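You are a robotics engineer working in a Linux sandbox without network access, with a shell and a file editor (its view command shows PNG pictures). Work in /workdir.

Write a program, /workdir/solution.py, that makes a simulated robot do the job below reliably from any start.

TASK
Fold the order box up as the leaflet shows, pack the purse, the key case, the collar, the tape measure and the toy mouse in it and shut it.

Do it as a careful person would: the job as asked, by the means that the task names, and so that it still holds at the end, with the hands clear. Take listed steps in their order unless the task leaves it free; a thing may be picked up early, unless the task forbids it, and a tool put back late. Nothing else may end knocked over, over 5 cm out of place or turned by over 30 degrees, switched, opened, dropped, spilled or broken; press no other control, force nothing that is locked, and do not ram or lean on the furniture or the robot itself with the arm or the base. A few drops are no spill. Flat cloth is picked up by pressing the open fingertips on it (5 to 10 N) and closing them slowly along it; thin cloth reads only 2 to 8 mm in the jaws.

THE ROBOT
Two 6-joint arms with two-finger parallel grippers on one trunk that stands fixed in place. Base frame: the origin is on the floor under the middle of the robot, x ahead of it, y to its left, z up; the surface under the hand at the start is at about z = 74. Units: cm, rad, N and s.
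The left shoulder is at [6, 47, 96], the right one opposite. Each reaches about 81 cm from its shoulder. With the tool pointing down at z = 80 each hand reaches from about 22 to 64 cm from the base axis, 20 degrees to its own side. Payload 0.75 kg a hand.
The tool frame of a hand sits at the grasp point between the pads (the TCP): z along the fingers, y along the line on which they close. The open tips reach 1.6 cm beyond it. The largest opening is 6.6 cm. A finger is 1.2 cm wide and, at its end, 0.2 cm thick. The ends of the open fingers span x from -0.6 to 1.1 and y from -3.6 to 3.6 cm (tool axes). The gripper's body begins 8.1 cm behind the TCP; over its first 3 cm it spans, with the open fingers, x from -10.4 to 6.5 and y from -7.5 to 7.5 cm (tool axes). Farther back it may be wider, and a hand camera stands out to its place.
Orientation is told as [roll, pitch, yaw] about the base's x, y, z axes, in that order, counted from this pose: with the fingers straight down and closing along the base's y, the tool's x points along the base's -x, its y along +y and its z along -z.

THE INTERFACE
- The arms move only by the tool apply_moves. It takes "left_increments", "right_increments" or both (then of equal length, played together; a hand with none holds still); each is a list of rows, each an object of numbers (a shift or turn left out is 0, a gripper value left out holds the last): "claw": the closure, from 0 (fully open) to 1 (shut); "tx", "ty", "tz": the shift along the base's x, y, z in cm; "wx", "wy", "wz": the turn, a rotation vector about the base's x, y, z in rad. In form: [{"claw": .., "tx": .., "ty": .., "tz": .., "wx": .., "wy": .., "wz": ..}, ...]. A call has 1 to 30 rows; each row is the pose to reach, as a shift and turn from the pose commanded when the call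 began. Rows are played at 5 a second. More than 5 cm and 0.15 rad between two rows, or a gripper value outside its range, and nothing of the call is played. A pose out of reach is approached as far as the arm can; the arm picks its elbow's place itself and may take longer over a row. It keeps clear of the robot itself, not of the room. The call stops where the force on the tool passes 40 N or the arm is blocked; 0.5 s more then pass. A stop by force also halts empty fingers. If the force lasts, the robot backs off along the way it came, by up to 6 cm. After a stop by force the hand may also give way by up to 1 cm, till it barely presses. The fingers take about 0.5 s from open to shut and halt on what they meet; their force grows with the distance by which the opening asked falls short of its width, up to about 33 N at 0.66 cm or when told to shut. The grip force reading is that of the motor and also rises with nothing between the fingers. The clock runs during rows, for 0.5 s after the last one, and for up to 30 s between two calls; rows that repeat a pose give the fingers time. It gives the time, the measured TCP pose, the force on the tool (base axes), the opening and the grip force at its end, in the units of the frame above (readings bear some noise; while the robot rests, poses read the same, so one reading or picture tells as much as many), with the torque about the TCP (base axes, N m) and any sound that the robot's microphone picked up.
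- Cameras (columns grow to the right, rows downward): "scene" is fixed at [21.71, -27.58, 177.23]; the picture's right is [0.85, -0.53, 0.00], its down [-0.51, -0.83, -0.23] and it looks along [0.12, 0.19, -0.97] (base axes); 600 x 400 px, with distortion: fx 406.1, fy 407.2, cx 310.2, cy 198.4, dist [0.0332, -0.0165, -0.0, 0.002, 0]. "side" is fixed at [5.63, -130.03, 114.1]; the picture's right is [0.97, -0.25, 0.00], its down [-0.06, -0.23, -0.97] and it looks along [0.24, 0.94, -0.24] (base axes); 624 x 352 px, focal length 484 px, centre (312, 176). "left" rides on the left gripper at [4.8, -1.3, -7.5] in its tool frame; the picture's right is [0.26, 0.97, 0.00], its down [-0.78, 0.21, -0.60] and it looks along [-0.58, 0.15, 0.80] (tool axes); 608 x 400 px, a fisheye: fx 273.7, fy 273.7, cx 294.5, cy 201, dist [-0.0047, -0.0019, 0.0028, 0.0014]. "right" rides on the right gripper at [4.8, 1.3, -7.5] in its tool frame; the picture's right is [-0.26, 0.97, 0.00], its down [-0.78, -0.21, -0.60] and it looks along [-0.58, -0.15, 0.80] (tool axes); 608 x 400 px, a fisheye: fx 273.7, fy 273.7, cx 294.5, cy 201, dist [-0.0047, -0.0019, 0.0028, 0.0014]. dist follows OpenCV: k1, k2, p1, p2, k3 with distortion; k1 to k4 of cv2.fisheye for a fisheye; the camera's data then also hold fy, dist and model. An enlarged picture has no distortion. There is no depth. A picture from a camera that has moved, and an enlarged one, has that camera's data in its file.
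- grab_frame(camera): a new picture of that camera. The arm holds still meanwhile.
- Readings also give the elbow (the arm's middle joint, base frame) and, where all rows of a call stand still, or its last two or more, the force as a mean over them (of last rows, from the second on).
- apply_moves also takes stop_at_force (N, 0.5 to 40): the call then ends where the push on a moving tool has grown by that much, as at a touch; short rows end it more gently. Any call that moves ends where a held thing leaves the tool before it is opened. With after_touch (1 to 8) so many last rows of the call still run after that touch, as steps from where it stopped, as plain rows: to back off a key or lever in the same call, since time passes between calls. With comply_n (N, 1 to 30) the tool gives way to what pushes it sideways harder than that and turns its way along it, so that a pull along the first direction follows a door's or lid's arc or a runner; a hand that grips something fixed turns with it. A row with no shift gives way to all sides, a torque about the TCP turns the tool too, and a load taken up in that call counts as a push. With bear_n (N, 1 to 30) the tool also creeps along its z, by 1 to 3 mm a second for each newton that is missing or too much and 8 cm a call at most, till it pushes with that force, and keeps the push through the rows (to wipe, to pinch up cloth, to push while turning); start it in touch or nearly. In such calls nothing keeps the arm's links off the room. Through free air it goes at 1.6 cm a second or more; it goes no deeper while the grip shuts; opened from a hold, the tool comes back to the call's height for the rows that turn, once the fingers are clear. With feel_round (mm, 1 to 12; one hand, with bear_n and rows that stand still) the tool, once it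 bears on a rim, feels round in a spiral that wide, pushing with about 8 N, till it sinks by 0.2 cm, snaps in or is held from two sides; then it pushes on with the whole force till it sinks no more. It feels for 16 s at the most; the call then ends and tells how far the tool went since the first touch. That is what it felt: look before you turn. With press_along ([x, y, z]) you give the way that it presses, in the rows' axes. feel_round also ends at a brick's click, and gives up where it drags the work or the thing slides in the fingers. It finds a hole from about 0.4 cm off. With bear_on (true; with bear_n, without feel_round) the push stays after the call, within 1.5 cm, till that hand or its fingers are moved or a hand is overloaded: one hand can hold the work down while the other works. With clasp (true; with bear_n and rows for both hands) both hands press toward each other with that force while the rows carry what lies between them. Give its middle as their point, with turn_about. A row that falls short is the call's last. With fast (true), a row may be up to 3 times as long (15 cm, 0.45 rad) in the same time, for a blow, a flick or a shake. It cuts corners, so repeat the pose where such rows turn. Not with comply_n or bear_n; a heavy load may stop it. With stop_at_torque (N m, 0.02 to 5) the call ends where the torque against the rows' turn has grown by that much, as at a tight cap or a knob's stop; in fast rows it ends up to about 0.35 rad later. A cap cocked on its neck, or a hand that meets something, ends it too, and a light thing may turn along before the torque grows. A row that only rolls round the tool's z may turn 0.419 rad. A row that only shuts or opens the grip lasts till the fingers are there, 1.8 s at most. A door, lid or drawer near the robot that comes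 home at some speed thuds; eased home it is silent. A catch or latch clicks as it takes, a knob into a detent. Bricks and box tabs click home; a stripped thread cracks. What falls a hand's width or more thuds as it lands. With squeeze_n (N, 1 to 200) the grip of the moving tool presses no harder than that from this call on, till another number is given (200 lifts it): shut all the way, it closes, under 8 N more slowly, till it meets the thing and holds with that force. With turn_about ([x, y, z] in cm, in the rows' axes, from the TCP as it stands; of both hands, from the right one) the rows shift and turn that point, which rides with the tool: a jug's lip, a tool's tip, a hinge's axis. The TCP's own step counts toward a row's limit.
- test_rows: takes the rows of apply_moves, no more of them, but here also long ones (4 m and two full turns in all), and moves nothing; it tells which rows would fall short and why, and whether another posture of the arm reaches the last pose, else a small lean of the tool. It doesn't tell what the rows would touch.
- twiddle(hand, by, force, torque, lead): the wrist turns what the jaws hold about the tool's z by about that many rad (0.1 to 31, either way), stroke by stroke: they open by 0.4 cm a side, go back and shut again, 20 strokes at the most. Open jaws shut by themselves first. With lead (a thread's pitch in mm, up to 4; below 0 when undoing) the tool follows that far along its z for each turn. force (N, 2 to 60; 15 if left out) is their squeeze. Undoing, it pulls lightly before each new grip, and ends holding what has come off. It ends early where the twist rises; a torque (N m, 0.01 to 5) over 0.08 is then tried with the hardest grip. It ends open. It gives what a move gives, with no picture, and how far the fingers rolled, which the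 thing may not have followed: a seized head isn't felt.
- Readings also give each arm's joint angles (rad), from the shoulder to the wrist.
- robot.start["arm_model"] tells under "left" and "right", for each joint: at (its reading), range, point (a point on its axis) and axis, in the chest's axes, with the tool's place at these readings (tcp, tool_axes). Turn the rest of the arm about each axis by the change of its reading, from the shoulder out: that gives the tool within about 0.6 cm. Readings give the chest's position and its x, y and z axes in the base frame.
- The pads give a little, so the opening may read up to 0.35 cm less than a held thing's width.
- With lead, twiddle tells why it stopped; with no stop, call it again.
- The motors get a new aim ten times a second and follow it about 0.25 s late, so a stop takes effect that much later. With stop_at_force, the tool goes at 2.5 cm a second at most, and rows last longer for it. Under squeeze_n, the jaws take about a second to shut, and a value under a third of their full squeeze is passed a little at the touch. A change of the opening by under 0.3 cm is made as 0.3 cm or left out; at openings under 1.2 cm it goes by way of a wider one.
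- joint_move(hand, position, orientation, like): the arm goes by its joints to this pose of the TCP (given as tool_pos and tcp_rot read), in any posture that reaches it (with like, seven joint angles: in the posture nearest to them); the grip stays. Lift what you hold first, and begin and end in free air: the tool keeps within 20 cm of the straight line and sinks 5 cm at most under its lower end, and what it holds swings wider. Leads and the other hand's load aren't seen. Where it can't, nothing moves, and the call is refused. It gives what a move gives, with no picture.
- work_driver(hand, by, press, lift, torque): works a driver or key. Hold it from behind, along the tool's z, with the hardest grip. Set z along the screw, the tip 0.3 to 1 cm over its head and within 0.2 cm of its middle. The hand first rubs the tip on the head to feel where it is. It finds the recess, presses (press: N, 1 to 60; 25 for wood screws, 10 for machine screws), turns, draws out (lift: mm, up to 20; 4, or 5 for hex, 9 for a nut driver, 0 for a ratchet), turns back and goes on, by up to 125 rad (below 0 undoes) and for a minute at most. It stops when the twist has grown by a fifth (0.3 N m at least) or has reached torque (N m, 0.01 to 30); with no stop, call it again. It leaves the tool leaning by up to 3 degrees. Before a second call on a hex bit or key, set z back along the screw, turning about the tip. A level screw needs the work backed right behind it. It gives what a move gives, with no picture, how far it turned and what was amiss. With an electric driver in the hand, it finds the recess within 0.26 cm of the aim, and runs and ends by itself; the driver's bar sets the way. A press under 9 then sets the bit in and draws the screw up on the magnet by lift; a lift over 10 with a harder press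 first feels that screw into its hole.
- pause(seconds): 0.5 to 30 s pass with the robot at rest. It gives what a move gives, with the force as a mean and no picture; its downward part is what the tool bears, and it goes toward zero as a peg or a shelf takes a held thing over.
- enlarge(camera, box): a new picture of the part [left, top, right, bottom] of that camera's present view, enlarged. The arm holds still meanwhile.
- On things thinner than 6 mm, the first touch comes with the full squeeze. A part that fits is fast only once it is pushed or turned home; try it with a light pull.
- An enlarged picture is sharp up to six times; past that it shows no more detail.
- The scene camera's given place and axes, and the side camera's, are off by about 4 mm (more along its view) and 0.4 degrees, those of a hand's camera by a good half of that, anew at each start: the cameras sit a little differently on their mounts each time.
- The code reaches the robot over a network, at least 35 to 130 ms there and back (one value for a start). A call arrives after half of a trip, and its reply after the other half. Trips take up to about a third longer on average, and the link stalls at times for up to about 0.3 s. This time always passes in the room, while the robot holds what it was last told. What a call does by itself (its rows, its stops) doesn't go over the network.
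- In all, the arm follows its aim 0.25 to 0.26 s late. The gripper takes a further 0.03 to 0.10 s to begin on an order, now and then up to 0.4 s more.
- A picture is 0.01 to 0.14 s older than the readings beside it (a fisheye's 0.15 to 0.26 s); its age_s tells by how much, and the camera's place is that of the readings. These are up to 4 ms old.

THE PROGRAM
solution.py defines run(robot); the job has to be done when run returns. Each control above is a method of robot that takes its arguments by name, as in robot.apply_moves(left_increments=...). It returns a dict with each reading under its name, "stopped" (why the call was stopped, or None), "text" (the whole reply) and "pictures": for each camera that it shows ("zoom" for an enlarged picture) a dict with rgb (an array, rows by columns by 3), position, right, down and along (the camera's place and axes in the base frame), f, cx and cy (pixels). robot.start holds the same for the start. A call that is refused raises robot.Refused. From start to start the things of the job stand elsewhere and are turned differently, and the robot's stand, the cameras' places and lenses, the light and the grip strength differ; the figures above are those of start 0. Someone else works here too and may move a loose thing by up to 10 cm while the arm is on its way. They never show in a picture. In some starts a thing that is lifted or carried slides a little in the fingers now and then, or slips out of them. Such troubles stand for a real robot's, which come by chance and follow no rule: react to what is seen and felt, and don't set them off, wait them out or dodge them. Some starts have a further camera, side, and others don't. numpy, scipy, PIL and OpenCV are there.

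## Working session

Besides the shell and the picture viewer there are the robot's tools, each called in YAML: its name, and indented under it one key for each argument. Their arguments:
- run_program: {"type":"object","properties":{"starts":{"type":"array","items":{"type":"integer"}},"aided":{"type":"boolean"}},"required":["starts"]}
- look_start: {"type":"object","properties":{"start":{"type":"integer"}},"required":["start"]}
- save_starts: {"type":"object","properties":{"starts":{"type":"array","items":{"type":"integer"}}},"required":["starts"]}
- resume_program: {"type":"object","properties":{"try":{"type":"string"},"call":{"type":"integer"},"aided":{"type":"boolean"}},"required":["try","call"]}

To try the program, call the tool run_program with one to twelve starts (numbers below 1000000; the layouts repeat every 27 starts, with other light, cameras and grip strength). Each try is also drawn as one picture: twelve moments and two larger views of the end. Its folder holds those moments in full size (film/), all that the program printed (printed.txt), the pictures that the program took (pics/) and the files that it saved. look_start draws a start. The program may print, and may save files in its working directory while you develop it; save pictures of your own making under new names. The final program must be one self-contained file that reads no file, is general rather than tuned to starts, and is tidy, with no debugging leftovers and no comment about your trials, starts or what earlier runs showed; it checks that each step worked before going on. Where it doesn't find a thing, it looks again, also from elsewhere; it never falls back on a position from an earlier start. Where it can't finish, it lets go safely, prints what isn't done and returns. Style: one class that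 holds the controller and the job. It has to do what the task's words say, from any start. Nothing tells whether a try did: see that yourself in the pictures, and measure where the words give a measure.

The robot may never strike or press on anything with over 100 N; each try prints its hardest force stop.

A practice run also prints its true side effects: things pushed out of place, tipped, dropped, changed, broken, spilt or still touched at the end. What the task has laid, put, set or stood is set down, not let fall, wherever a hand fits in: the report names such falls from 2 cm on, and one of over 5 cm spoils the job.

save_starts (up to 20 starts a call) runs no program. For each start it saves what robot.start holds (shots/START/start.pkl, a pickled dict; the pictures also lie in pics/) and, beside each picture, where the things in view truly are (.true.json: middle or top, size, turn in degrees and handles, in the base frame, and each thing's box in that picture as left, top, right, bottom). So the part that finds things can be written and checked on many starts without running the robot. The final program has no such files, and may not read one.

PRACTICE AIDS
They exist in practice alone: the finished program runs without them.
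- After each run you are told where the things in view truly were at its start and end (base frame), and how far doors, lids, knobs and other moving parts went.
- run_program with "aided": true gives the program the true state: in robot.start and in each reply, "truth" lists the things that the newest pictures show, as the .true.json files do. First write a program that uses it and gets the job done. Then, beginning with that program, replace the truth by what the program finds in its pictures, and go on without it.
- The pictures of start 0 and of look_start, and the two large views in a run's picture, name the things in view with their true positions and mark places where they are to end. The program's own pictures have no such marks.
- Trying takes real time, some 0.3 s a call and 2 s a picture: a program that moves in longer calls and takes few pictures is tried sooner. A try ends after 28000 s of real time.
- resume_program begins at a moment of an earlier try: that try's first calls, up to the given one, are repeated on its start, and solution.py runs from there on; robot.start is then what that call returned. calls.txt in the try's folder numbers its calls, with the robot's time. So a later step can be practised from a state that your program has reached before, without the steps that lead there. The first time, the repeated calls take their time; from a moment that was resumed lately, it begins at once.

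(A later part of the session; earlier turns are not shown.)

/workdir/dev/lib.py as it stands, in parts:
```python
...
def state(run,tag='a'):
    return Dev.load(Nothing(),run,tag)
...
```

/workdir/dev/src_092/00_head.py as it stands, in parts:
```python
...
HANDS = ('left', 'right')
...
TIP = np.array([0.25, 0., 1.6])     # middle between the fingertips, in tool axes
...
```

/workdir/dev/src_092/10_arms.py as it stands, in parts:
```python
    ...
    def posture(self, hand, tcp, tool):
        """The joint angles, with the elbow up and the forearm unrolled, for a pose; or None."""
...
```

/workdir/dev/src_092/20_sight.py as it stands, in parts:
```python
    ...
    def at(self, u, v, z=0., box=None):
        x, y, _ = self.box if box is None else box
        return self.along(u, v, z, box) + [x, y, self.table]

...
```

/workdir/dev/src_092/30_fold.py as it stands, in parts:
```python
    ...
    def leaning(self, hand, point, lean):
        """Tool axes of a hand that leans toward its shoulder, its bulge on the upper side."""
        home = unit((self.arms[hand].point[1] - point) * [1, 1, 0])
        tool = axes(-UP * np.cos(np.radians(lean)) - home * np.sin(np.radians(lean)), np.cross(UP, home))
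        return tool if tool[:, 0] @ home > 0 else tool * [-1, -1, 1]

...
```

View /workdir/runs/092_start70/film.png

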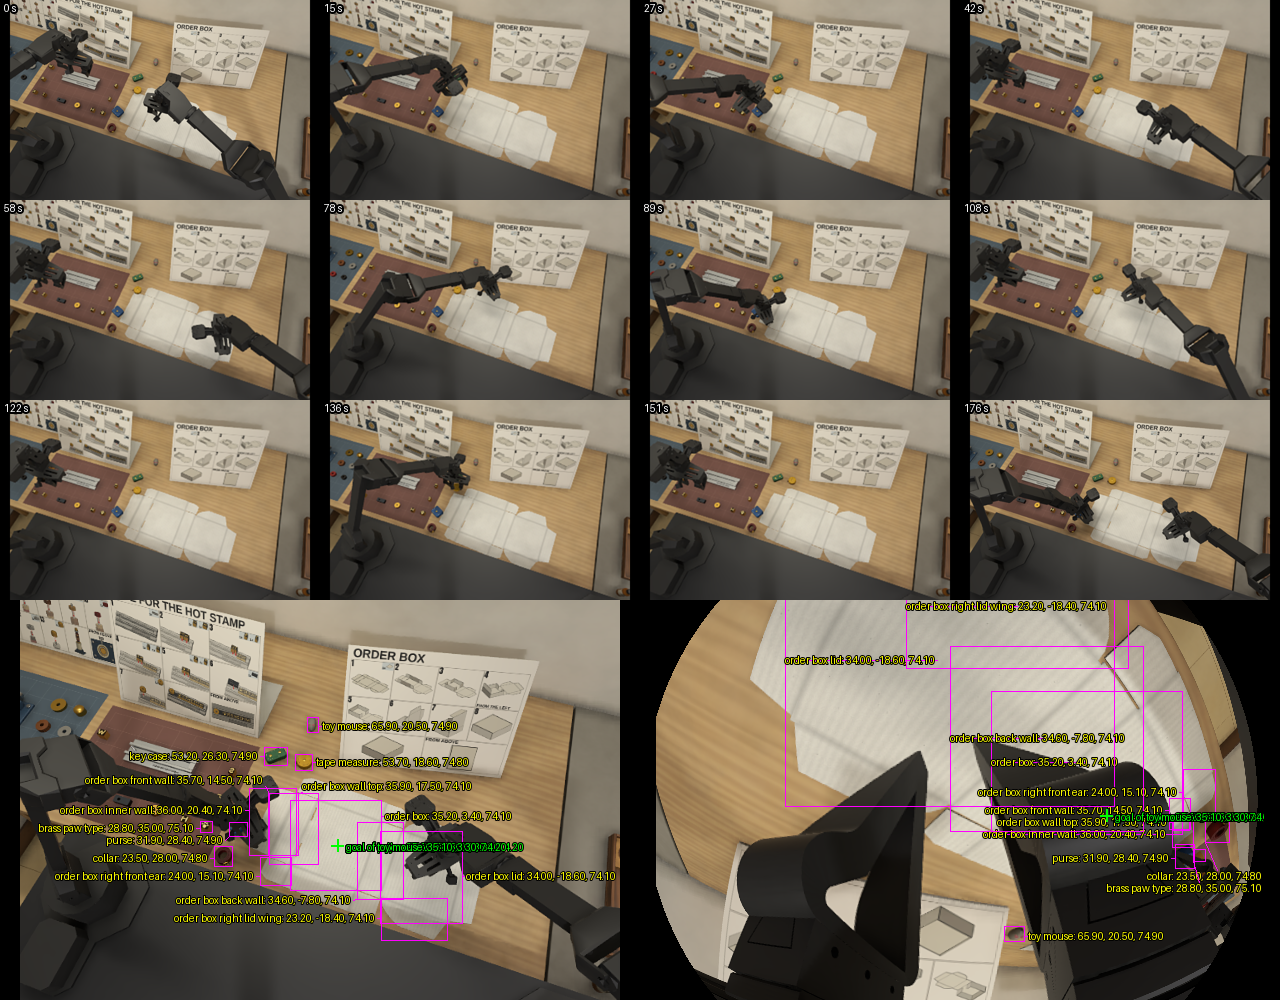

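View /workdir/runs/092_start65/film.png

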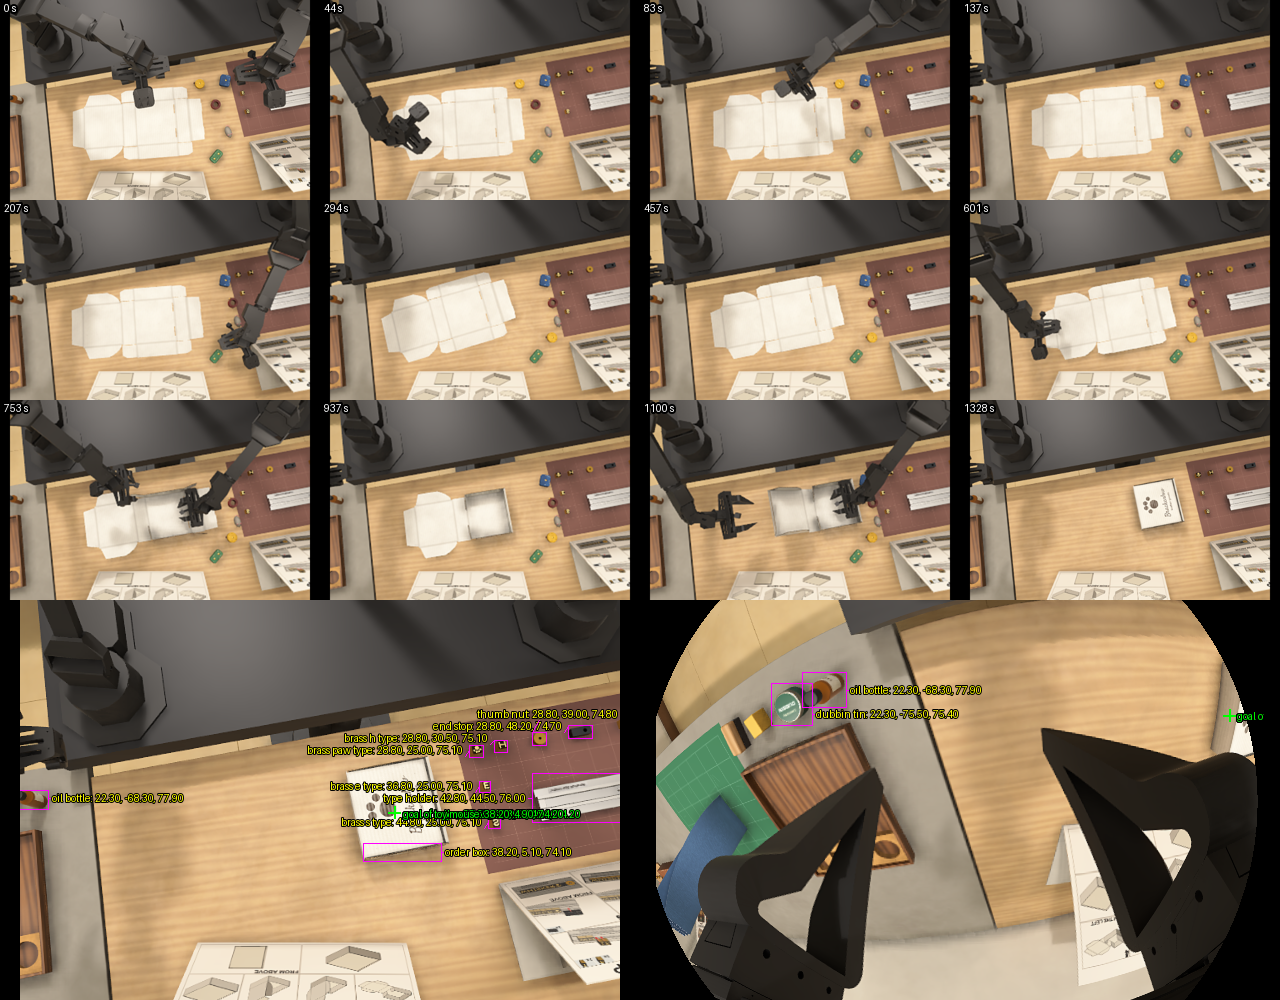

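```bash
cd /workdir; cat dev/mk.sh dev/final.sh; cat dev/x7* 2>/dev/null | head -120; cat dev/lib.py
```

```text
#!/bin/bash
cd /workdir; cat src/[0-8]*.py dev/devbase.py dev/$1.py > solution.py; python3 -m py_compile solution.py
#!/bin/bash
cd /workdir; cat src/*.py | grep -v '#D$' > ${1:-solution.py}; python3 -m py_compile ${1:-solution.py}
import contextlib
def run(robot):
    with open('log.txt','w',buffering=1) as f, contextlib.redirect_stdout(f):
        j=fresh(robot); j.cheat=0
        stages(j)
import json,glob,numpy as np,cv2,sys,pickle,os
sys.dont_write_bytecode=True
exec(''.join(open(f).read() for f in sorted(glob.glob('/workdir/src/[0-8]*.py')))+open('/workdir/dev/devbase.py').read())
class Nothing:
    start={}; Refused=RuntimeError
def state(run,tag='a'):
    return Dev.load(Nothing(),run,tag)
def data(run):
    D=pickle.load(open(f'/workdir/runs/{run}/data.pkl','rb'))
    for k,c in D.items():
        if hasattr(c,'image'): c.image=c.image.astype(np.float32)
    return D
NAMES=('purse','key case','collar','tape measure','toy mouse')
def zoomcam(j,f):
    m=json.load(open(f[:-4]+'.json')); m['rgb']=cv2.imread(f)[...,::-1]
    c=j.camera(m); c.hand=None; c.given=(c.position,c.axes); return nudged(c,j.scene_error)
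def zoom_after(run,j,cam):
    fs=sorted(glob.glob(f'/workdir/runs/{run}/pics/*.png'),key=lambda f:int(os.path.basename(f).split('_')[0]))
    for i,f in enumerate(fs):
        if f.endswith(cam.hand+'.png'):
            im=cv2.GaussianBlur(cv2.imread(f)[...,::-1].astype(np.float32),(0,0),.6)
            if np.abs(im-cam.image).mean()<.6: break
    k=i+1
    while k+1<len(fs) and not fs[k+1].endswith(('left.png','right.png')) and not fs[k].endswith('zoom.png'): k+=1
    return fs[k]
def overlay(j,cam,scale=2):
    im=cv2.resize(cam.image[...,::-1].astype(np.uint8),None,fx=scale,fy=scale,interpolation=cv2.INTER_CUBIC)
    for p in project(cam,j.rim(j.panels())[0]): cv2.circle(im,tuple(int(x) for x in ((p+.5)*scale-.5).round()),1,(255,100,0),-1)
    found,px,out=j.edges(cam,j.panels(),4)
    for p in px: cv2.circle(im,tuple(int(x) for x in ((p+.5)*scale-.5).round()),1,(0,0,255),-1)
    return im
```

```bash
cd /workdir; cat src/30_fold.py
```

```text
    # ---------------------------------------------------------------- folding

    def stance(self, side, toward, tilt=0., lean=0., skew=0., bulge=1):
        """Tool axes for a pair of fingers, and which of them stands on the given side (box axes).

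        tilt lowers that finger, lean lays the hand over toward the second direction, skew turns it
        about the upright; the hand's bulge points that way too (1) or the other way (-1).
        """
        tilt, lean, skew = np.radians([tilt, lean, skew])
        side, toward = self.along(*side), self.along(*toward)
        out, over = side * np.cos(skew) + toward * np.sin(skew), toward * np.cos(skew) - side * np.sin(skew)
        back = (UP * np.cos(tilt) + out * np.sin(tilt)) * np.cos(lean) + over * np.sin(lean)
        tool = axes(-back, out * np.cos(tilt) - UP * np.sin(tilt))
        return (tool, 1) if tool[:, 0] @ toward * bulge < 0 else (tool * [-1, -1, 1], -1)

    def leaning(self, hand, point, lean):
        """Tool axes of a hand that leans toward its shoulder, its bulge on the upper side."""
        home = unit((self.arms[hand].point[1] - point) * [1, 1, 0])
        tool = axes(-UP * np.cos(np.radians(lean)) - home * np.sin(np.radians(lean)), np.cross(UP, home))
        return tool if tool[:, 0] @ home > 0 else tool * [-1, -1, 1]

    def shift_blank(self, place):
        """Slides the blank to a place, a fingertip of each hand pressing on it."""
        front = 1.5 if self.standing else 11 if self.folds['inner wall'] else 16.5
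        spots = {hand: (np.clip(32 - self.at(0, v)[0], 0, 6), v) for hand, v in zip(HANDS, (front, -18))}
        tools = {hand: self.leaning(hand, self.at(*spots[hand]), 25 if hand == 'left' else 10) for hand in HANDS}
        self.play({hand: self.flight(hand, self.at(*spots[hand], 7), tools[hand], 0) for hand in HANDS})
        self.play({hand: self.line(hand, [self.at(*spots[hand], 1.2)], step=2.5) for hand in HANDS})
        self.play({hand: self.line(hand, [(self.at(*spots[hand], .3), None, None, -9 * UP)], step=.4)
                   for hand in HANDS})
        travel = {hand: self.at(*spots[hand], 0, place) - self.at(*spots[hand]) for hand in HANDS}
        count = int(max(map(np.linalg.norm, travel.values())) / .8) + 1
        between = [self.box + (place - self.box) * share for share in np.arange(1, count + 1) / count]
        push = {hand: 4 * unit(travel[hand]) - 9 * UP for hand in HANDS}
        self.play({hand: [self.line(hand, [(self.at(*spots[hand], .3, box), None, None, push[hand])], step=99)[-1]
                          for box in between] for hand in HANDS}, rest=1)
        self.play({hand: self.line(hand, [(self.at(*spots[hand], z, place), None, None, FREE) for z in (.8, 8)])
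                   for hand in HANDS})

    def touch_down(self, hand, point, newtons, finger=0):
        """Sets a fingertip on a surface near this point and presses so hard; gives the point of touch."""
        self.move(hand, point + .9 * UP, finger=finger, step=3)
        self.move(hand, point + .1 * UP, (point, None, None, -newtons * UP), finger=finger, step=.45)
        return np.r_[point[:2], self.tip(hand, finger)[2]]

    def insist(self, hand, point, direction, finger=0, most=22):
        """Pushes harder along a direction till the fingertip has come as far as this point."""
        push = max(self.arms[hand].push @ direction, 0)
        for _ in range(5):
            short = (point - self.tip(hand, finger)) @ direction
            if short < .12 or push >= most:
                break
            push = min(push + 2 + 7 * short, most)
            self.move(hand, (point, None, None, push * direction), finger=finger, rest=1)

    def hold(self, hand, v, lean, opening, newtons):
        """Presses the base panel on the table, leaning toward the hand's own side."""
        if self.holder == hand:
            return
        self.park(*HANDS)
        tool, _ = self.stance((1, 0), (0, 1 if hand == 'left' else -1), lean=lean)
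        spot = self.at(0, v, CARD + .1 + .6 * np.sin(np.radians(lean)))
        self.fly(hand, spot + 8.5 * tool[:, 2] / tool[2, 2], tool, opening)
        self.touch_down(hand, spot, newtons)
        self.holder = hand

    def crack(self, edge, side, width, toward, bulge, roll, span, bite, hand='right'):
        """Starts a flat panel's crease and gives a picture of it.

        One fingertip pins the card behind the crease, the other bites on the cut edge, and the hand rolls
        over the first.  A short first stroke leaves the edge a little off the table for a better bite.
        """
        def tool(tilt):
            return self.stance(side, toward, tilt, 0, 0, bulge)[0]

        def roll_to(*tilts, opening=None, rest=0):
            arm.opening = self.width(hand)
            pivot = np.r_[self.tip(hand, -outer)[:2], spot[2] + CARD]
            self.move(hand, *((pivot, tool(tilt), opening, press) for tilt in tilts), finger=-outer, step=9, rest=rest)
            log.append(self.width(hand))  #D

        def twist():
            return np.cross(out, UP) @ self.reply[hand + '_torque']

        arm, out, outer = self.arms[hand], self.along(*side), self.stance(side, toward, 0, 0, 0, bulge)[1]
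        spot, press = self.at(*edge, .1) + .4 * out, -22 * UP - 2 * out
        self.fly(hand, spot + 6 * UP - out, tool(3.4), min(OPEN, width + span), outer)
        self.touch_down(hand, spot, 13, outer)
        self.move(hand, (spot - .6 * out, None, None, -14 * UP - 4 * out), finger=outer, step=.3)
        log = [self.tip(hand, outer)[2] - self.table]  #D
        spot, level = self.tip(hand, outer) + .15 * UP, 2.4
        self.move(hand, (spot, None, None, press), (spot, tool(2.9)), finger=outer)
        lost_to_friction = np.clip(24 - np.linalg.norm(self.reply[hand + '_ft_force']), 0, 8)
        press = press - lost_to_friction * UP
        self.move(hand, (spot, None, None, press), (spot, tool(level)), finger=outer)
        first = twist()
        twists = [first]  #D
        while level > -.5 and twist() > max(first - .4, -.35):      # till the inner fingertip takes the load
            level -= .3
            self.move(hand, (spot, tool(level)), finger=outer)
            twists.append(twist())  #D
        log += [level, -press[2], self.width(hand)]  #D
        self.grip(hand, width - .1, 8)
        roll_to(level - .8, level - 1.6)
        roll_to(level - 1.6, opening=min(OPEN, self.width(hand) + .45), rest=3)
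        roll_to(level - .7, level + .2)
        self.grip(hand, width - .3, bite)
        log.append(self.width(hand))  #D
        roll_to(*(level - np.array([.5, 1.2, 2, 3, 4])))
        roll_to(*np.linspace(-4.5, -13, 7))
        roll_to(*np.linspace(-15, -roll, 9), rest=6)
        print('  crack', bite, np.round(log, 2), 'g', self.reply[hand + '_grip_force'], 'F', np.linalg.norm(self.reply[hand + '_ft_force']).round(), np.round(twists, 1))  #D
        pivot = self.tip(hand, -outer)
        self.move(hand, (pivot, None, min(OPEN, arm.opening + .5), FREE), (pivot + .8 * UP, None, OPEN),
                  pivot + 7 * UP - 6 * out, finger=-outer)
        self.grip(hand, OPEN, 200)
        return self.snap(hand)

    def fold_over(self, name, hinge, side, toward, width, angle, dwell, lean, tilt=3., slide=0., hand='right'):
        """Hooks a started panel by its edge and lays it over, so that it stays standing; gives a picture of it."""
        def ray(degrees):
            return out * np.cos(np.radians(degrees)) + UP * np.sin(np.radians(degrees))

        tool, finger = self.stance(side, toward, tilt, lean)
        hinge, out, over = self.at(*hinge, .1 + .6 * np.sin(np.radians(lean))), self.along(*side), self.along(*toward)
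        now, reach = self.folds[name], width - 1.2
        below = hinge + width * ray(now) - min(1.5, width * ray(now)[2] - .1) * UP
        self.fly(hand, np.r_[(below + 1.2 * out)[:2], hinge[2] + 8], tool, OPEN, finger)
        self.move(hand, below + 1.2 * out + 1.4 * UP, finger=finger, step=3)
        self.move(hand, below + 1.2 * out, below + .2 * out, below - .6 * out + .4 * UP,
                  *(hinge + width * ray(degrees) - .8 * out - 1.2 * UP
                    for degrees in (30, 45, 60) if degrees > now + 12),
                  *[(hinge + reach * ray(80) + slide * over, None, 2.5)] * int(now < 60),
                  *((hinge + reach * ray(degrees) + slide * over, None, 2.5) for degrees in np.linspace(100, angle, 3)),
                  finger=finger, step=.9)
        self.insist(hand, hinge + reach * ray(angle) + slide * over, ray(angle + 90), finger)
        d=self.tip(hand,finger)-hinge; print('  tip angle',round(np.degrees(np.arctan2(d[2],d@out))),'r',round(np.hypot(d[2],d@out),1),'push',np.linalg.norm(self.arms[hand].push).round())  #D
        self.see('  over', hinge, half=9)  #D
        self.wait(dwell)
        back = (reach, angle - 25), (reach, .62 * angle), (width + 1.5, .6 * angle)
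        self.move(hand, *((hinge + radius * ray(degrees) + slide * over, None, None, FREE) for radius, degrees in back),
                  (hinge + 12 * UP + slide * over, None, OPEN), finger=finger, step=1.2, rest=2)
        return self.snap(hand)

    def fold_ear(self, name, hand, lean):
        """Sweeps an ear round with the outer fingertip, low down, then squeezes it toward its wall; gives a picture."""
        def spot(beyond, inside):
            return self.at((9.1 - inside) * su, (8.25 + beyond) * sv, 1.7)

        def arc(radius, degrees):
            return spot(radius * np.cos(np.radians(degrees)), radius * np.sin(np.radians(degrees)))

        su, sv, now = 1 if 'far' in name else -1, 1 if 'front' in name else -1, round(self.folds[name])
        tilted, outer = self.stance((su, 0), (0, sv), 4, lean)
        tool = self.stance((su, 0), (0, sv), 0, lean)[0]
        self.fly(hand, arc(5.2, now - 30) + 7 * UP, tilted, OPEN, outer)
        self.move(hand, arc(5.2, now - 30), finger=outer)
        self.move(hand, *(arc(4.5, degrees) for degrees in np.linspace(now, 100, 6)),
                  (spot(-.6, 2.5), tool, 2.), spot(1.1, 2.5), finger=outer, step=.9)
        self.move(hand, (spot(1.1, -1.8), None, 6.3), (spot(-1.5, -1.5), None, 5.8), (spot(-2.5, -.3), None, 3.8),
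                  (spot(-3.4, 0), None, 2.2), finger=outer, step=.9)
        self.see('  squeezed', spot(0, 0), half=9)  #D
        self.wait(3)
        self.move(hand, (spot(-2.5, -.2), None, 3.8), (spot(-1.5, -.4), None, 4.8), (spot(1.5, -1), None, 5.4),
                  spot(2.5, -1), spot(4, -1) + 6 * UP, (spot(5, -.5) + 10 * UP, None, OPEN),
                  finger=outer, step=1.2, rest=2)
        return self.snap(hand)

    def raise_front(self, hand='left'):
        """Hooks the inner wall's edge and lifts the front wall against the ears, which sets its crease."""
        def arc(radius, degrees):
            return self.at(0, 8.45 + radius * np.cos(np.radians(degrees)), radius * np.sin(np.radians(degrees)))

        tool, outer = self.stance((0, 1), (-1, 0), 30, 0, 0, -1)
        self.fly(hand, self.at(0, 20.6, 7), tool, OPEN, outer)
        self.move(hand, self.at(0, 20.6, 1.5), finger=outer, step=3)
        self.move(hand, self.at(0, 20.6, .4), self.at(0, 18.2, .5), arc(9.7, 15),
                  *(arc(9.6, degrees) for degrees in (30, 45, 60, 75, 90, 102)), finger=outer, step=.9)
        self.see('  up', self.at(0, 8, 4), half=11)  #D
        self.wait(2)
        self.move(hand, arc(9.6, 75), arc(10.5, 55), arc(14, 48), finger=outer, step=2)
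        self.see('  free', self.at(0, 10, 4), half=11)  #D

    def astride(self, v, z, tilt, opening, newtons=0.):
        """A stop for the inner one of two fingers on either side of the front wall."""
        return self.at(0, v, z), self.stance((0, 1), (-1, 0), tilt, 14, 0, -1)[0], opening, -newtons * UP

    def roll_front(self, hand='left'):
        """Rolls the inner wall over the ears with one finger while the other backs the wall."""
        stop, inner = self.astride, -self.stance((0, 1), (-1, 0), 0, 0, 0, -1)[1]
        self.fly(hand, *stop(17.5, 8, 12, 5.4)[:3], inner)
        self.move(hand, self.at(0, 14, 8), self.at(0, 10.5, 9.2), stop(6.4, 9.7, 12, 5.6), stop(4.9, 8.7, 12, 5.6),
                  stop(4, 7.2, 11, 5.6), finger=inner, step=.9)
        self.move(hand, stop(3.8, 5.6, 10, 5.2), stop(4.2, 4.2, 6, 4.5), stop(5, 2.6, 3, 3.7, 4),
                  stop(6, 1.5, 0, 2.6, 4), stop(6.2, .5, 0, 2.4, 8), finger=inner, step=.5, rest=1)
        self.see('  low', self.at(0, 8, 4), half=11); self.show(hand,'  ',inner)  #D
        # The tabs have to ride over the base, so the finger pushes at the very foot and lifts a little.
        self.move(hand, stop(6.2, .5, 0, 2.4), stop(7, .65, 0, 1.55), stop(7.9, .9, 0, .6),
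                  finger=inner, step=.3, rest=2)

    def straddle_front(self, hand='left'):
        """Comes down over the rolled front wall with a finger on either side."""
        stop, inner = self.astride, -self.stance((0, 1), (-1, 0), 0, 0, 0, -1)[1]
        self.fly(hand, *stop(5.5, 9, 0, 4.8)[:3], inner)
        self.move(hand, stop(5.5, 1.8, 0, 4.8), stop(7.9, 1.6, 0, .6), finger=inner, step=.9, rest=2)

    def seat_front(self, hand='left'):
        """Pinches the wall, wipes the tabs down into their slots with a light grip and presses them home."""
        self.grip(hand, 0, 200)
        self.see('  pinched', self.at(0, 8, 4), half=11); self.show(hand)  #D
        self.grip(hand, 0, 6)
        self.move(hand, (self.tip(hand) - .4 * UP, None, None, -18 * UP), step=.2, rest=3)
        self.see('  wiped', self.at(0, 8, 4), half=11); self.show(hand)  #D
        self.grip(hand, 3, 200)
        self.move(hand, (self.at(0, 8.2, 1), None, None, FREE), self.at(0, 8.2, 8))
        top, tool = self.at(0, 8.2, 5.5), self.stance((1, 0), (0, 1), lean=5)[0]
        self.fly(hand, top + 2.5 * UP, tool, 0)
        self.touch_down(hand, top, 20)
        self.see('  seated', self.at(0, 8, 4), half=11)  #D
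        self.move(hand, (top + UP, None, None, FREE), (top + 7 * UP, None, OPEN), rest=2)
        return self.snap(hand)

    def swung(self, degrees, length=1., height=0.):
        """A length along a panel that has swung up from the back by so many degrees, and a height over it."""
        c, s = np.cos(np.radians(degrees)), np.sin(np.radians(degrees))
        return self.along(0, height * s - length * c, length * s + height * c)

    def lift_lid(self, hand='right'):
        """Lifts the lid by its near wing, which swivels between the pads; the pull bends the back wall's crease."""
        def stop(degrees, length=14.8, height=3., opening=None, pull=0.):
            normal = self.along(-1, 0) + self.swung(degrees, 0, .22)
            fingers = self.swung(.2 * degrees, 0, -1)
            tool = axes(fingers - unit(normal) * (fingers @ unit(normal)), normal)
            return hinge + self.swung(degrees, length, height), tool, opening, self.swung(degrees, pull, .6 * pull)

        hinge = self.at(-8.15, -8.45)
        self.fly(hand, *stop(0, height=9, opening=5)[:3])
        self.move(hand, stop(0))
        self.grip(hand, 0, 12, 2)
        self.move(hand, *(stop(degrees, pull=3.5) for degrees in range(8, 65, 8)))
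        self.see('  lifted', self.at(0, -18, 6), half=18, both=1); self.show(hand)  #D
        self.wait(3)
        self.move(hand, *(stop(degrees) for degrees in (54, 44, 34, 26)), rest=1)
        self.see('  lowered', self.at(0, -18, 6), half=18, both=1); self.show(hand)  #D
        self.move(hand, stop(26, opening=4), stop(32, 15, 10, 4), step=2.5)
        self.grip(hand, OPEN, 200)
        return self.snap(hand)

    def push_lid(self, wall, lid, length, lean, push=0.):
        """A stop for the closed fingers on the lid's outside, at these angles of the back wall and the lid."""
        point = self.at(0, -8.45) + self.swung(wall, 5.55) + self.swung(wall + lid, length, -.45)
        return point, self.stance((1, 0), (0, -1), lean=lean)[0], 0, self.swung(wall + lid, 0, push)

    def raise_lid(self, hand='right'):
        """Goes under the lid and pushes the back wall upright."""
        self.fly(hand, self.at(0, -33, 14), self.stance((1, 0), (0, -1), lean=45)[0], 0)
        self.move(hand, self.at(0, -32, 3), self.at(0, -26.3, 3), step=2.5)
        self.see('  under', self.at(0, -18, 6), half=18, both=1)  #D
        self.move(hand, *(self.push_lid(wall, lid, 13 + wall / 100, 45) for wall, lid in
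                          ((20, 0), (35, 2), (50, 4), (65, 6), (80, 8), (92, 12))), step=2)
        self.see('  up', self.at(0, -10, 10), half=18, both=1)  #D
        self.wait(8)
        self.move(hand, self.push_lid(75, 5, 14, 45), self.push_lid(50, 0, 16, 45), (self.at(0, -31, 18), None, OPEN),
                  step=2.5, rest=2)
        return self.snap(hand)

    def shut(self):
        """The right hand swings the lid over and spans its crease; the left tucks the flap in and presses it home."""
        def tool(tilt):
            return self.stance((0, -1), (-1, 0), tilt, 5, 0, -1)[0]

        def span(lid, push, gap=0.):
            foot, start, ray = self.at(0, -8.65 - gap, 4.1), hinge + self.swung(90 + lid, 0, -.15), self.swung(90 + lid)
            ahead = (start - foot) @ ray
            point = start + ray * (np.sqrt(ahead ** 2 + OPEN ** 2 - (start - foot) @ (start - foot)) - ahead)
            return point, tool(np.degrees(np.arcsin((point - foot)[2] / OPEN))), OPEN, self.swung(90 + lid, 0, push)

        def flap(lid, bend, off=.25, push=0.):
            point = hinge + self.swung(90 + lid, 16.1) + self.swung(90 + lid + bend, 2.3, -off)
            return point, tool(-40), 0, self.swung(90 + lid + bend, 0, push)

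        P = self.at(0, 0, 6)  #D
        hinge, top = self.at(0, -8.45, 5.55), self.at(0, 8.1, 5.9)
        front = -self.stance((0, -1), (-1, 0), 0, 0, 0, -1)[1]
        self.park(*HANDS)
        self.fly('left', top + 4 * UP, self.stance((1, 0), (0, 1), lean=40)[0], 0)
        self.touch_down('left', top, 12)
        self.fly('right', self.at(0, -33, 16), tool(45), 0)
        self.move('right', self.at(0, -30, 5), step=3)
        self.move('right', *(self.push_lid(wall, lid, 13 + wall / 100, 45)[0] for wall, lid in
                             ((25, 0), (35, 2), (50, 4), (65, 6), (80, 8), (91, 12))), finger=front, step=1.6)
        self.see('  up', P, half=14)  #D
        self.move('right', (self.push_lid(90, 18, 11, 45)[0], None, OPEN), self.push_lid(90, 25, 7, 45)[0],
                  finger=front, step=1)
        self.see('  slid', P, half=14)  #D
        self.move('right', span(38, 3, 1.6), span(53, 3), finger=front, step=.5)
        self.see('  spanned', P, half=14)  #D
        self.move('left', (top + self.along(0, .4, .6), None, None, FREE), self.at(0, 14, 11), step=2.5)
        self.fly('left', self.at(0, 13, 13), tool(-40), 0)
        self.move('right', span(60, 3), span(66, 3), finger=front, step=.4)
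        self.see('  left off', P, half=14); self.show('right','',front)  #D
        self.move('left', flap(66, 62, 1.5), flap(66, 72), step=1)
        for lid, bend in ((67, 88), (69, 102), (74, 104), (80, 100)):
            self.play({'left': self.line('left', [flap(lid, bend, push=3)], step=.4),
                       'right': self.line('right', [span(lid, 3)], front, step=.12)}, rest=1)
            self.see(f'  tuck {lid} {bend}', P, half=11); self.show('left'); self.show('right','',front)  #D
        self.move('left', (self.at(0, 9, 7.5), None, None, FREE), self.at(0, 9, 10), (self.at(0, 6.5, 9.5), tool(-25)))
        self.see('  in', P, half=11)  #D
        home = self.at(0, 6.5, 5.6)
        self.play({'left': self.line('left', [self.at(0, 6.5, 6), (home, None, None, -2 * UP)], step=.4),
                   'right': self.line('right', [span(85, 2)], front, step=.1)})
        self.insist('left', home, -UP, most=10)
        self.see('  pressed', P, half=11, both=1); self.show('left')  #D
        self.wait(10)
        self.move('right', (self.aim('right') + self.along(0, -1, 1), None, None, FREE), self.at(0, -11, 15), step=1.5)
        self.see('  right off', P, half=11, both=1)  #D
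        self.move('left', (self.at(0, 6.5, 6.5), None, None, FREE), self.at(0, 9, 14), step=1)

    def press_lid(self, hand='left'):
        """Presses a lid home that stands ajar."""
        self.fly(hand, self.at(0, 5, 13), self.stance((1, 0), (0, 1), lean=20)[0], 0)
        self.move(hand, self.at(0, 6.5, 8), self.at(0, 6.5, 6), (self.at(0, 6.5, 5.6), None, None, -2 * UP), step=.4)
        self.insist(hand, self.at(0, 6.5, 5.6), -UP, most=10)
        self.wait(15)
        self.move(hand, (self.at(0, 6.5, 6.5), None, None, FREE), self.at(0, 9, 14), step=1)

    def lid_is_down(self, hand='left'):
        """Looks at the front: the bright lid has to begin right at the top of the duller wall."""
        self.fly(hand, self.at(0, 17, 12), self.stance((1, 0), (0, 1), lean=25, bulge=-1)[0], OPEN, rest=2)
        cam, grid = self.snap(hand), plan(2.5, (-4, 2.4), (4.1, 10.1))
        self.park(hand)
        colours = sample(cam.image, project(cam, self.at(grid[..., 0], grid[..., 1], 5.7)))
        light = np.percentile(colours[..., 1], 75, axis=0)
        bright = light > .75 * light.max()
        edge = grid[0, bright, 1].max()
        print('  lid', (100 * light / self.white[hand][1]).round().astype(int), edge)  #D
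        return light.max() > .6 * self.white[hand][1] and 7.4 < edge < 9.9 and bright[grid[0, :, 1] < edge].all()
```

```bash
cd /workdir; cat dev/devbase.py; ls dev | tr '\n' ' '; ls runs/091_start43 | tr '\n' ' '; sed -n 1,60p runs/091_start43/log.txt | cut -c1-220
```

```text
import pickle
np.set_printoptions(precision=2, suppress=True, linewidth=170)
class Counting:
    """robot proxy that counts calls and keeps the truth"""
    def __init__(s, robot, n=0, truth=None):
        s._r=robot; s.n=n; s.truth=truth or {}; s.start=robot.start; s.Refused=robot.Refused; s._note(robot.start)
    def _note(s,r):
        for t in r.get('truth',[]): s.truth[t['name']]=dict(t,n=s.n)
    def __getattr__(s,k):
        f=getattr(s._r,k)
        def call(**kw):
            r=f(**kw); s.n+=1; s._note(r)
            if k=='apply_moves':
                odd=[l for l in r['text'].split('\n') if l and not l.startswith(('left_','right_','chest','time','stops so far','left joints','right joints'))]
                if odd: print('NOTE',s.n,odd)
            return r
        return call
class Dev(BoxJob):
    carrying=False
    def save(s,tag):
        st={k:v for k,v in vars(s).items() if k not in('robot','reply')}
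        pickle.dump((st,s.robot.n,s.robot.truth),open(f'st_{tag}.pkl','wb')); print('SAVED',tag,'call',s.robot.n,'t',s.reply['time'])
    @classmethod
    def load(c,robot,run,tag):
        st,n,truth=pickle.load(open(f'/workdir/runs/{run}/st_{tag}.pkl','rb'))
        s=c.__new__(c); s.__dict__.update(st); s.robot=Counting(robot,n,truth); s.reply=robot.start
        for h,a in s.arms.items():
            if not hasattr(a,'last'): s.settle(h)
            if not hasattr(a,'lost'): a.lost=False
            if not hasattr(a,'parked'): a.parked=False
        for k,v in dict(folds=dict.fromkeys(PANELS,0.),holder=None,standing=False,leaflet=60.).items(): s.__dict__.setdefault(k,v)
        return s
    def tf(s):
        return ' '.join(''.join(w[0] for w in k[10:].split()).upper()+str(round(v['now']))+('?' if v.get('n',0)<s.robot.n-1 else '') for k,v in sorted(s.robot.truth.items(),key=lambda kv:kv[0].split()[-1]) if 'now' in v and abs(v['now'])>1.5 and (not getattr(s,'only',0) or any(w in k for w in s.only)))
    def see(s,tag='',P=None,cam='side',half=16,both=0):
        if both:
            s.overhead(s.at(0,-8,5),22)
        c=s.__dict__.get('side') if cam=='side' else None
        P=s.at(0,0,2) if P is None else P
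        if c is None: s.overhead(P,half)
        else:
            size=np.array(c.image.shape[1::-1],float); h=size*min(.5,c.fx*half/np.linalg.norm(P-c.position)/size[1])
            m=np.clip(project(c,P),h,size-h); s.robot.enlarge(camera='side',box=np.r_[m-h,m+h].round().astype(int).tolist())
        t=s.robot.truth.get('order box',{})
        print(tag,t.get('centre'),round(t.get('yaw',0)%360-180),t.get('tilt'),s.tf(),s.wall())
    def wall(s):
        T=s.robot.truth; l=T.get('order box lid')
        if not l or l.get('n',0)<s.robot.n-1: return ''
        d=(np.array(l['centre'])-T['order box']['centre'])@turn(np.radians(T['order box']['yaw']-180)*UP); B=np.radians(l['now'])
        return 'A%.0f'%np.degrees(np.arctan2(d[2],-d[1]-8.45)-np.arctan2(8.05*np.sin(B),5.55+8.05*np.cos(B)))
    def true_pose(s):
        if getattr(s,'dry',0): return
        s.overhead(s.at(0,-10),28); T=s.robot.truth; c=np.array(T['order box']['centre'][:2]); d=c-T['order box lid']['centre'][:2] if abs(T['order box back wall']['now'])<3 else None
        yaw=np.radians(T['order box']['yaw']%360-180) if d is None else np.arctan2(-d[0],d[1]); b=s.box; s.box=np.r_[c,yaw]; print('true pose',s.box*[1,1,57.3],'off',(s.box-b)*[1,1,57.3],s.tf())
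    def peek(s,h,tag,edge,outer):
        if getattr(s,'dry',0) or not getattr(s,'verbose',0): return
        s.overhead(s.at(*edge),9); o,i=s.local(s.tip(h,outer)),s.local(s.tip(h,-outer)); k=int(abs(edge[1])>15 and abs(edge[0])<9)
        n={(1,0):['left side'],(-1,0):['right side'],(1,1):['left lid wing'],(-1,1):['right lid wing']}[(np.sign(edge[0]),int(edge[1]<-15))] if not k else ['wall top','inner wall'] if edge[1]>0 else ['lid flap']
        print(f'  {tag:6s}',[s.robot.truth['order box '+m]['now'] for m in n],f'O {o[k]:.2f} {o[2]:.2f} I {i[k]:.2f} {i[2]:.2f} w {s.reply[h+"_grip_width"]:.2f} g {s.reply[h+"_grip_force"]:.1f} F {np.linalg.norm(s.reply[h+"_ft_force"]):.0f}')
    def show(s,h,tag='',finger=0):
        print(tag,h[0],'tip',s.local(s.tip(h,finger)),'err',s.local(s.tip(h,finger))-s.local(s.aim(h,finger)),'F',np.array(s.reply[h+'_ft_force']),'w',s.reply[h+'_grip_width'],s.reply.get(h+'_grip_force'))
def fresh(robot):
    j=Dev(Counting(robot))
    if 'side' in robot.start['pictures']: j.side=j.camera(robot.start['pictures']['side'])
    return j
SHORT={'inner wall':'inner wall','wall top':'wall top','front wall':'front wall','back wall':'back wall','lid':'lid','flap':'lid flap'}
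for _a,_b in (('far','left'),('near','right')): SHORT.update({_a+' wall':_b+' side',_a+' front ear':_b+' front ear',_a+' back ear':_b+' back ear',_a+' wing':_b+' lid wing'})
def _look(s):
    BoxJob.look(s); T=s.robot.truth; t=T.get('order box')
    s.__dict__.setdefault('looks',0); s.looks+=1
    if not t: print('look',s.robot.n,s.box*[1,1,57.3],s.quality[:2],{k:round(v) for k,v in s.seen.items() if abs(v)>2}); return
    e=s.box[:2]-t['centre'][:2]; s.__dict__.setdefault('gauge',e)
    ab=lambda k:''.join(w[0] for w in k.split()).upper()+('g' if 'wing' in k else '')
    out=[]
    for k,n in SHORT.items():
        v=T.get('order box '+n,{}); now=v.get('now',0)
        if (abs(now)>2 or s.folds[k]) and not (s.__dict__.setdefault('told',{}).get(k,(99,))[0]-now)**2<4: out.append(f"{ab(k)}{now:.0f}{'?' if v.get('n',0)<s.robot.n else ''}/{s.seen[k]:.0f}"); s.told[k]=(now,)
    print(f'look {s.robot.n} t{s.reply["time"]:.0f}',s.box*[1,1,57.3],'err',e-s.gauge,f'{(np.degrees(s.box[2])-t["yaw"])%360-180:.1f} q{s.quality[1]}/{s.quality[0]}',*out)
Dev.look=_look
_see=Dev.see; Dev.see=lambda s,*a,**k:_see(s,*a,**k) if getattr(s,'verbose',0) else None
_show=Dev.show; Dev.show=lambda s,*a,**k:_show(s,*a,**k) if getattr(s,'verbose',0) else None
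STAGES=('prepare','clear_room','start_creases','raise_sides','turn_ears','lock_front','ready_lid','raise_back','pack','close')
def stages(j,first='prepare',last='close'):
    for k in STAGES[STAGES.index(first):STAGES.index(last)+1]:
        print('==',k)
        try: getattr(j,k)()
        except Trouble as e: print('FAILED',k,e); return
        j.save(k)
def _snap(s,hand):
    c=BoxJob.snap(s,hand); c.truth={k:s.robot.truth['order box '+n]['now'] for k,n in SHORT.items() if s.robot.truth.get('order box '+n,{}).get('n')==s.robot.n}; return c
Dev.snap=_snap
def _judge(s,cam,names,settings,slack=0):
    before=dict(s.folds); BoxJob.judge(s,cam,names,settings,slack); tr=getattr(cam,'truth',{})
    s.__dict__.setdefault('judged',0); s.judged+=1
    c=SimpleNamespace(**{**vars(cam),'image':cam.image.round().astype(np.uint8)})
    pickle.dump((c,s.box,s.table,before,names,list(settings),s.white),open(f'jd_{s.judged:02d}.pkl','wb'))
    print('JUDGE',s.judged,names[0],'est',[s.folds[k] for k in names],'true',[tr.get(k) for k in names])
    if getattr(s,'cheat',0) and any(k in tr for k in names):
        s.folds.update(zip(names,min(settings,key=lambda x:sum(abs(a-tr[k]) for a,k in zip(x,names) if k in tr))))
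    s.save(f'j{s.judged}')
Dev.judge=_judge; Dev.merge=0; Dev.clicks=0
def _watch(s,name,way,tag):
    if not getattr(s,'verbose',0): return
    s.wait(.6); s.snap(way.hand); s.see(tag,way.tip,half=5); t=s.robot.truth[name]
    print('   ',tag,'true',t['centre'],t.get('yaw'),'est',s.goods[name],'tip',s.tip(way.hand),'aim',way.tip,'w',s.width(way.hand))
Dev.watch=_watch
__pycache__ after.py before.py blank.png col.py devbase.py dry.py dry2.py dry3.py dry4.py e1.py e10.py e11.py e12.py e13.py e14.py e15.py e16.py e17.py e18.py e19.py e2.py e20.py e21.py e22.py e23.py e24.py e25.py e26.py e27.py e28.py e29.py e3.py e30.py e31.py e32.py e4.py e5.py e6.py e7.py e8.py e9.py final.py final.sh fit0.py fit1.py fit2.py kin.py kin2.py kinc.py lay.py lib.py lib0.py lib1.py m0.png m1.png m2.png mk.sh mont.py mouse_set.pkl same.py set74.py src_074 src_086 src_087 src_090 src_092 util.py v.png x1.py x2.py x3.py x4.py x5.py x6.py x7.py x8.py x9.py calls.txt film film.png jd_01.pkl jd_02.pkl jd_03.pkl jd_04.pkl jd_05.pkl jd_06.pkl jd_07.pkl jd_08.pkl jd_09.pkl jd_10.pkl jd_11.pkl jd_12.pkl jd_13.pkl jd_14.pkl jd_15.pkl jd_16.pkl jd_17.pkl jd_18.pkl log.txt pics printed.txt solution.py st_clear_room.pkl st_close.pkl st_j1.pkl st_j10.pkl st_j11.pkl st_j12.pkl st_j13.pkl st_j14.pkl st_j15.pkl st_j16.pkl st_j17.pkl st_j18.pkl st_j2.pkl st_j3.pkl st_j4.pkl st_j5.pkl st_j6.pkl st_j7.pkl st_j8.pkl st_j9.pkl st_lock_front.pkl st_pack.pkl st_prepare.pkl st_raise_back.pkl st_raise_sides.pkl st_ready_lid.pkl st_start_creases.pkl st_turn_ears.pkl == prepare
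look 5 t7 [34.62  5.43 -3.92] err [0. 0.] 0.1 q333/334
  calibrated 74.06 [] [-0.01  0.01  0.03] [ 0. -0. -0.]
look 21 t34 [35.24  6.13 -4.15] err [0.62 0.7 ] -0.1 q334/334
  calibrated 74.08 [] [-0.01  0.01  0.02] [ 0.38 -0.14 -0.11]
  touch left [47.16  5.22] 0.14
  touch left [42.42 22.62] 0.11
  touch left [30.46 23.5 ] 0.04
  touch right [ 44.47 -17.64] -0.03
  touch right [47.16  5.22] -0.2
  calibrated 74.1 [ 0.02  0.03 -0.02  0.03 -0.05] [-0.01  0.01 -0.02] [ 0.38 -0.14 -0.1 ]
look 60 t116 [34.84  6.19 -4.27] err [0.62 0.66] -0.3 q333/335
SAVED prepare call 63 t 115.9
== clear_room
  see purse [-0.12  0.  ] 0.92
  pick purse left lean -8 w 5.0 clash 0.4 shift [ 0.12 -0.25] 0 score 0.93 steep
  width 4.96
  put purse [54.  18.5] lean -8 clash 0.0 lift 3.5
  see purse [-0.38  0.38] 0.93
  see collar [0.   0.12] 0.9
  see key case [0.12 0.  ] 0.84
  see tape measure [0.   0.12] 0.97
  pick tape measure left lean 0 w 4.1 clash 0.0 shift [-0.12  0.  ] 0 score 0.99 steep
  width 4.54
  put tape measure [45.5 28.5] lean 0 clash 0.0 lift 3.0
  see tape measure [ 0.12 -0.12] 0.94
  see toy mouse [0. 0.] 0.89
look 95 t168 [34.85  6.19 -4.28] err [0.63 0.66] -0.3 q348/348
SAVED clear_room call 95 t 167.9
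== start_creases
NOTE 99 ["left hand out of reach, approached as far as the arm can: row 2 (row 2: the arm can't take that pose from this posture; short by 0.7 cm and 0.017 rad)"]
look 106 t185 [35.18  5.64 -4.09] err [0.66 0.71] -0.1 q326/326
look 113 t206 [ 36.61 -13.87   8.44] err [0.6  0.61] -0.6 q315/315
look 120 t221 [ 36.99 -15.58   6.64] err [0.57 0.59] -0.4 q305/305
  crack 10 [-0.11  1.2  26.05  6.19  6.13  6.58  6.58  6.05  6.02  5.99  5.15] g 4.2 F 11.0 [ 0.5  0.2  0.2  0.1 -0. ]
look 143 t266 [ 37.02 -17.16   7.45] err [0.6  0.61] -0.6 q292/292 IW11?/14
JUDGE 1 inner wall est [12] true [11.2]
SAVED j1 call 143 t 265.8
look 150 t284 [ 40.74 -13.8    1.28] err [0.63 0.57] 0.3 q314/314
  crack 10 [-0.14  1.5  24.87  6.27  5.8   6.24  6.22  5.66  5.43  5.38  5.32] g 5.5 F 28.0 [ 0.4  0.4  0.4 -0.5]
look 172 t327 [ 41.14 -13.84   1.41] err [0.63 0.63] 0.4 q312/312 NW14?/15
JUDGE 2 near wall est [13] true [14.3]
SAVED j2 call 172 t 327.4
  crack 10 [-0.09  1.8  27.86  5.71  5.68  6.22  6.19  5.4   5.21  5.15  5.01] g 9.3 F 32.0 [ 0.3  0.2 -0.3]
look 193 t370 [ 41.5  -13.83   2.28] err [0.58 0.64] 0.3 q312/312 NWg16/15
JUDGE 3 near wing est [16] true [15.6]
SAVED j3 call 193 t 370.1
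look 200 t386 [ 40.86 -13.14   0.27] err [0.54 0.63] 0.3 q316/316
  crack 10 [-0.06  1.2  24.25  6.22  6.16  6.55  6.52  6.16  6.13  6.05  5.24] g 3.7 F 15.0 [ 0.2  0.2  0.2  0.2 -0.6]
look 223 t431 [ 38.89 -13.49  -0.43] err [0.57 0.68] -0.4 q269/269 FW12?/10
JUDGE 4 far wall est [11] true [12.0]
SAVED j4 call 223 t 431.1
look 230 t448 [ 40.73 -13.23   0.07] err [0.61 0.64] 0.1 q313/313
  crack 10 [-0.08  1.8  27.31  5.77  4.73  5.21  5.21  4.73  4.68  4.65  4.54] g 4.1 F 10.0 [0.6 0.2 0.2]
look 251 t482 [ 39.73 -13.02  -2.91] err [0.61 0.65] 0.1 q311/311 FWg12?/11
JUDGE 5 far wing est [11] true [12.3]
SAVED j5 call 251 t 481.6
look 258 t498 [40.93 -8.38  0.04] err [0.61 0.59] 0.0 q348/348
  crack 10 [-0.07  1.5  30.    5.66  5.38  5.8   5.77  5.38  4.45  4.42  4.42] g 4.1 F 32.0 [ 0.5  0.5  0.2 -0.4]
look 280 t541 [41.12 -7.54 -0.23] err [0.61 0.63] -0.2 q348/348 F12/11
```

```bash
cd /workdir; cat > dev/e33.py <<'EOF'
from lib import *
j=state('091_start43','clear_room')
for h in HANDS: print(h,j.arms[h].limits.T)
print(j.box)
for box in (j.box,np.array([35.2,5.6,-.07]),np.array([34.6,6.1,.07])):
  j.box=box
  spot=(np.clip(32-j.at(0,16.5)[0],0,6),16.5)
  for lean in (25,20,15,10,5):
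    tool=j.leaning('left',j.at(*spot),lean)
    print(lean,j.at(*spot),*[j.posture('left',j.at(*spot,z)-tool@TIP,tool) for z in (7,1.2,0)])
EOF
cd dev; python3 e33.py; grep -h "NOTE" ../runs/091_*/log.txt | cut -c1-200 | sed 's/NOTE [0-9]* //' | sort | uniq -c | sort -rn | head -30
```

```text
left [[-3.05 -1.82  0.03 -3.05 -1.83 -3.05]
 [ 3.05  1.22  3.11  3.05  2.2   3.05]]
right [[-3.05 -1.82  0.03 -3.05 -1.83 -3.05]
 [ 3.05  1.22  3.11  3.05  2.2   3.05]]
[34.85  6.19 -0.07]
25 [36.08 22.64 74.1 ] [ 0.68  0.18  2.3   0.    0.23 -0.  ] None None
20 [36.08 22.64 74.1 ] [ 0.68  0.21  2.22  0.    0.36 -0.  ] [ 0.68  0.38  2.24  0.    0.17 -0.  ] None
15 [36.08 22.64 74.1 ] [ 0.68  0.23  2.15  0.    0.5  -0.  ] [ 0.68  0.4   2.17  0.    0.31 -0.  ] [ 0.68  0.43  2.17  0.    0.28 -0.  ]
10 [36.08 22.64 74.1 ] [ 0.68  0.27  2.07  0.    0.62 -0.  ] [ 0.68  0.42  2.1   0.    0.45 -0.  ] [ 0.68  0.46  2.1   0.    0.41 -0.  ]
5 [36.08 22.64 74.1 ] [ 0.68  0.31  2.    0.    0.75 -0.  ] [ 0.68  0.45  2.02  0.    0.58 -0.  ] [ 0.68  0.49  2.02  0.    0.55 -0.  ]
25 [36.35 22.06 74.1 ] [ 0.69  0.2   2.27  0.    0.24 -0.  ] None None
20 [36.35 22.06 74.1 ] [ 0.69  0.22  2.2   0.    0.37 -0.  ] [ 0.69  0.39  2.22  0.    0.18 -0.  ] None
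15 [36.35 22.06 74.1 ] [ 0.69  0.25  2.13  0.    0.5  -0.  ] [ 0.69  0.41  2.15  0.    0.32 -0.  ] [ 0.69  0.44  2.15  0.    0.29 -0.  ]
10 [36.35 22.06 74.1 ] [ 0.69  0.28  2.05  0.    0.63 -0.  ] [ 0.69  0.43  2.07  0.    0.46 -0.  ] [ 0.69  0.47  2.07  0.    0.43 -0.  ]
5 [36.35 22.06 74.1 ] [ 0.69  0.32  1.97  0.    0.76 -0.  ] [ 0.69  0.47  2.    0.    0.59 -0.  ] [ 0.69  0.5   2.    0.    0.56 -0.  ]
25 [33.45 22.56 74.1 ] [ 0.73  0.14  2.37  0.    0.2  -0.  ] None None
20 [33.45 22.56 74.1 ] [ 0.73  0.16  2.3   0.    0.34 -0.  ] None None
15 [33.45 22.56 74.1 ] [ 0.73  0.19  2.23  0.    0.47 -0.  ] [ 0.73  0.36  2.25  0.    0.27 -0.  ] [ 0.73  0.4   2.25  0.    0.24 -0.  ]
10 [33.45 22.56 74.1 ] [ 0.73  0.22  2.15  0.    0.59 -0.  ] [ 0.73  0.38  2.18  0.    0.41 -0.  ] [ 0.73  0.42  2.18  0.    0.37 -0.  ]
5 [33.45 22.56 74.1 ] [ 0.73  0.26  2.08  0.    0.72 -0.  ] [ 0.73  0.41  2.1   0.    0.54 -0.  ] [ 0.73  0.45  2.1   0.    0.51 -0.  ]
     10 ['heard: click, click']
      8 ['stopped in row 12 (left hand): the held thing left the tool; the commanded pose is now the measured one']
      2 ['stopped in row 11 (left hand): the held thing left the tool; the commanded pose is now the measured one']
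      1 ['stopped in row 8 (left hand): the held thing left the tool; the commanded pose is now the measured one']
      1 ['stopped in row 7 (right hand): the force on the tool passed its limit at 40 N (the readings are from after the stop); the commanded pose is now the measured one']
      1 ['stopped in row 4 (left hand): the held thing left the tool; the commanded pose is now the measured one']
      1 ["left hand out of reach, approached as far as the arm can: row 2 (row 2: the arm can't take that pose from this posture; short by 0.7 cm and 0.017 rad)"]
      1 ["left hand out of reach, approached as far as the arm can: row 1 (row 1: the arm can't take that pose from this posture; short by 0.0 cm and 0.052 rad)"]
```

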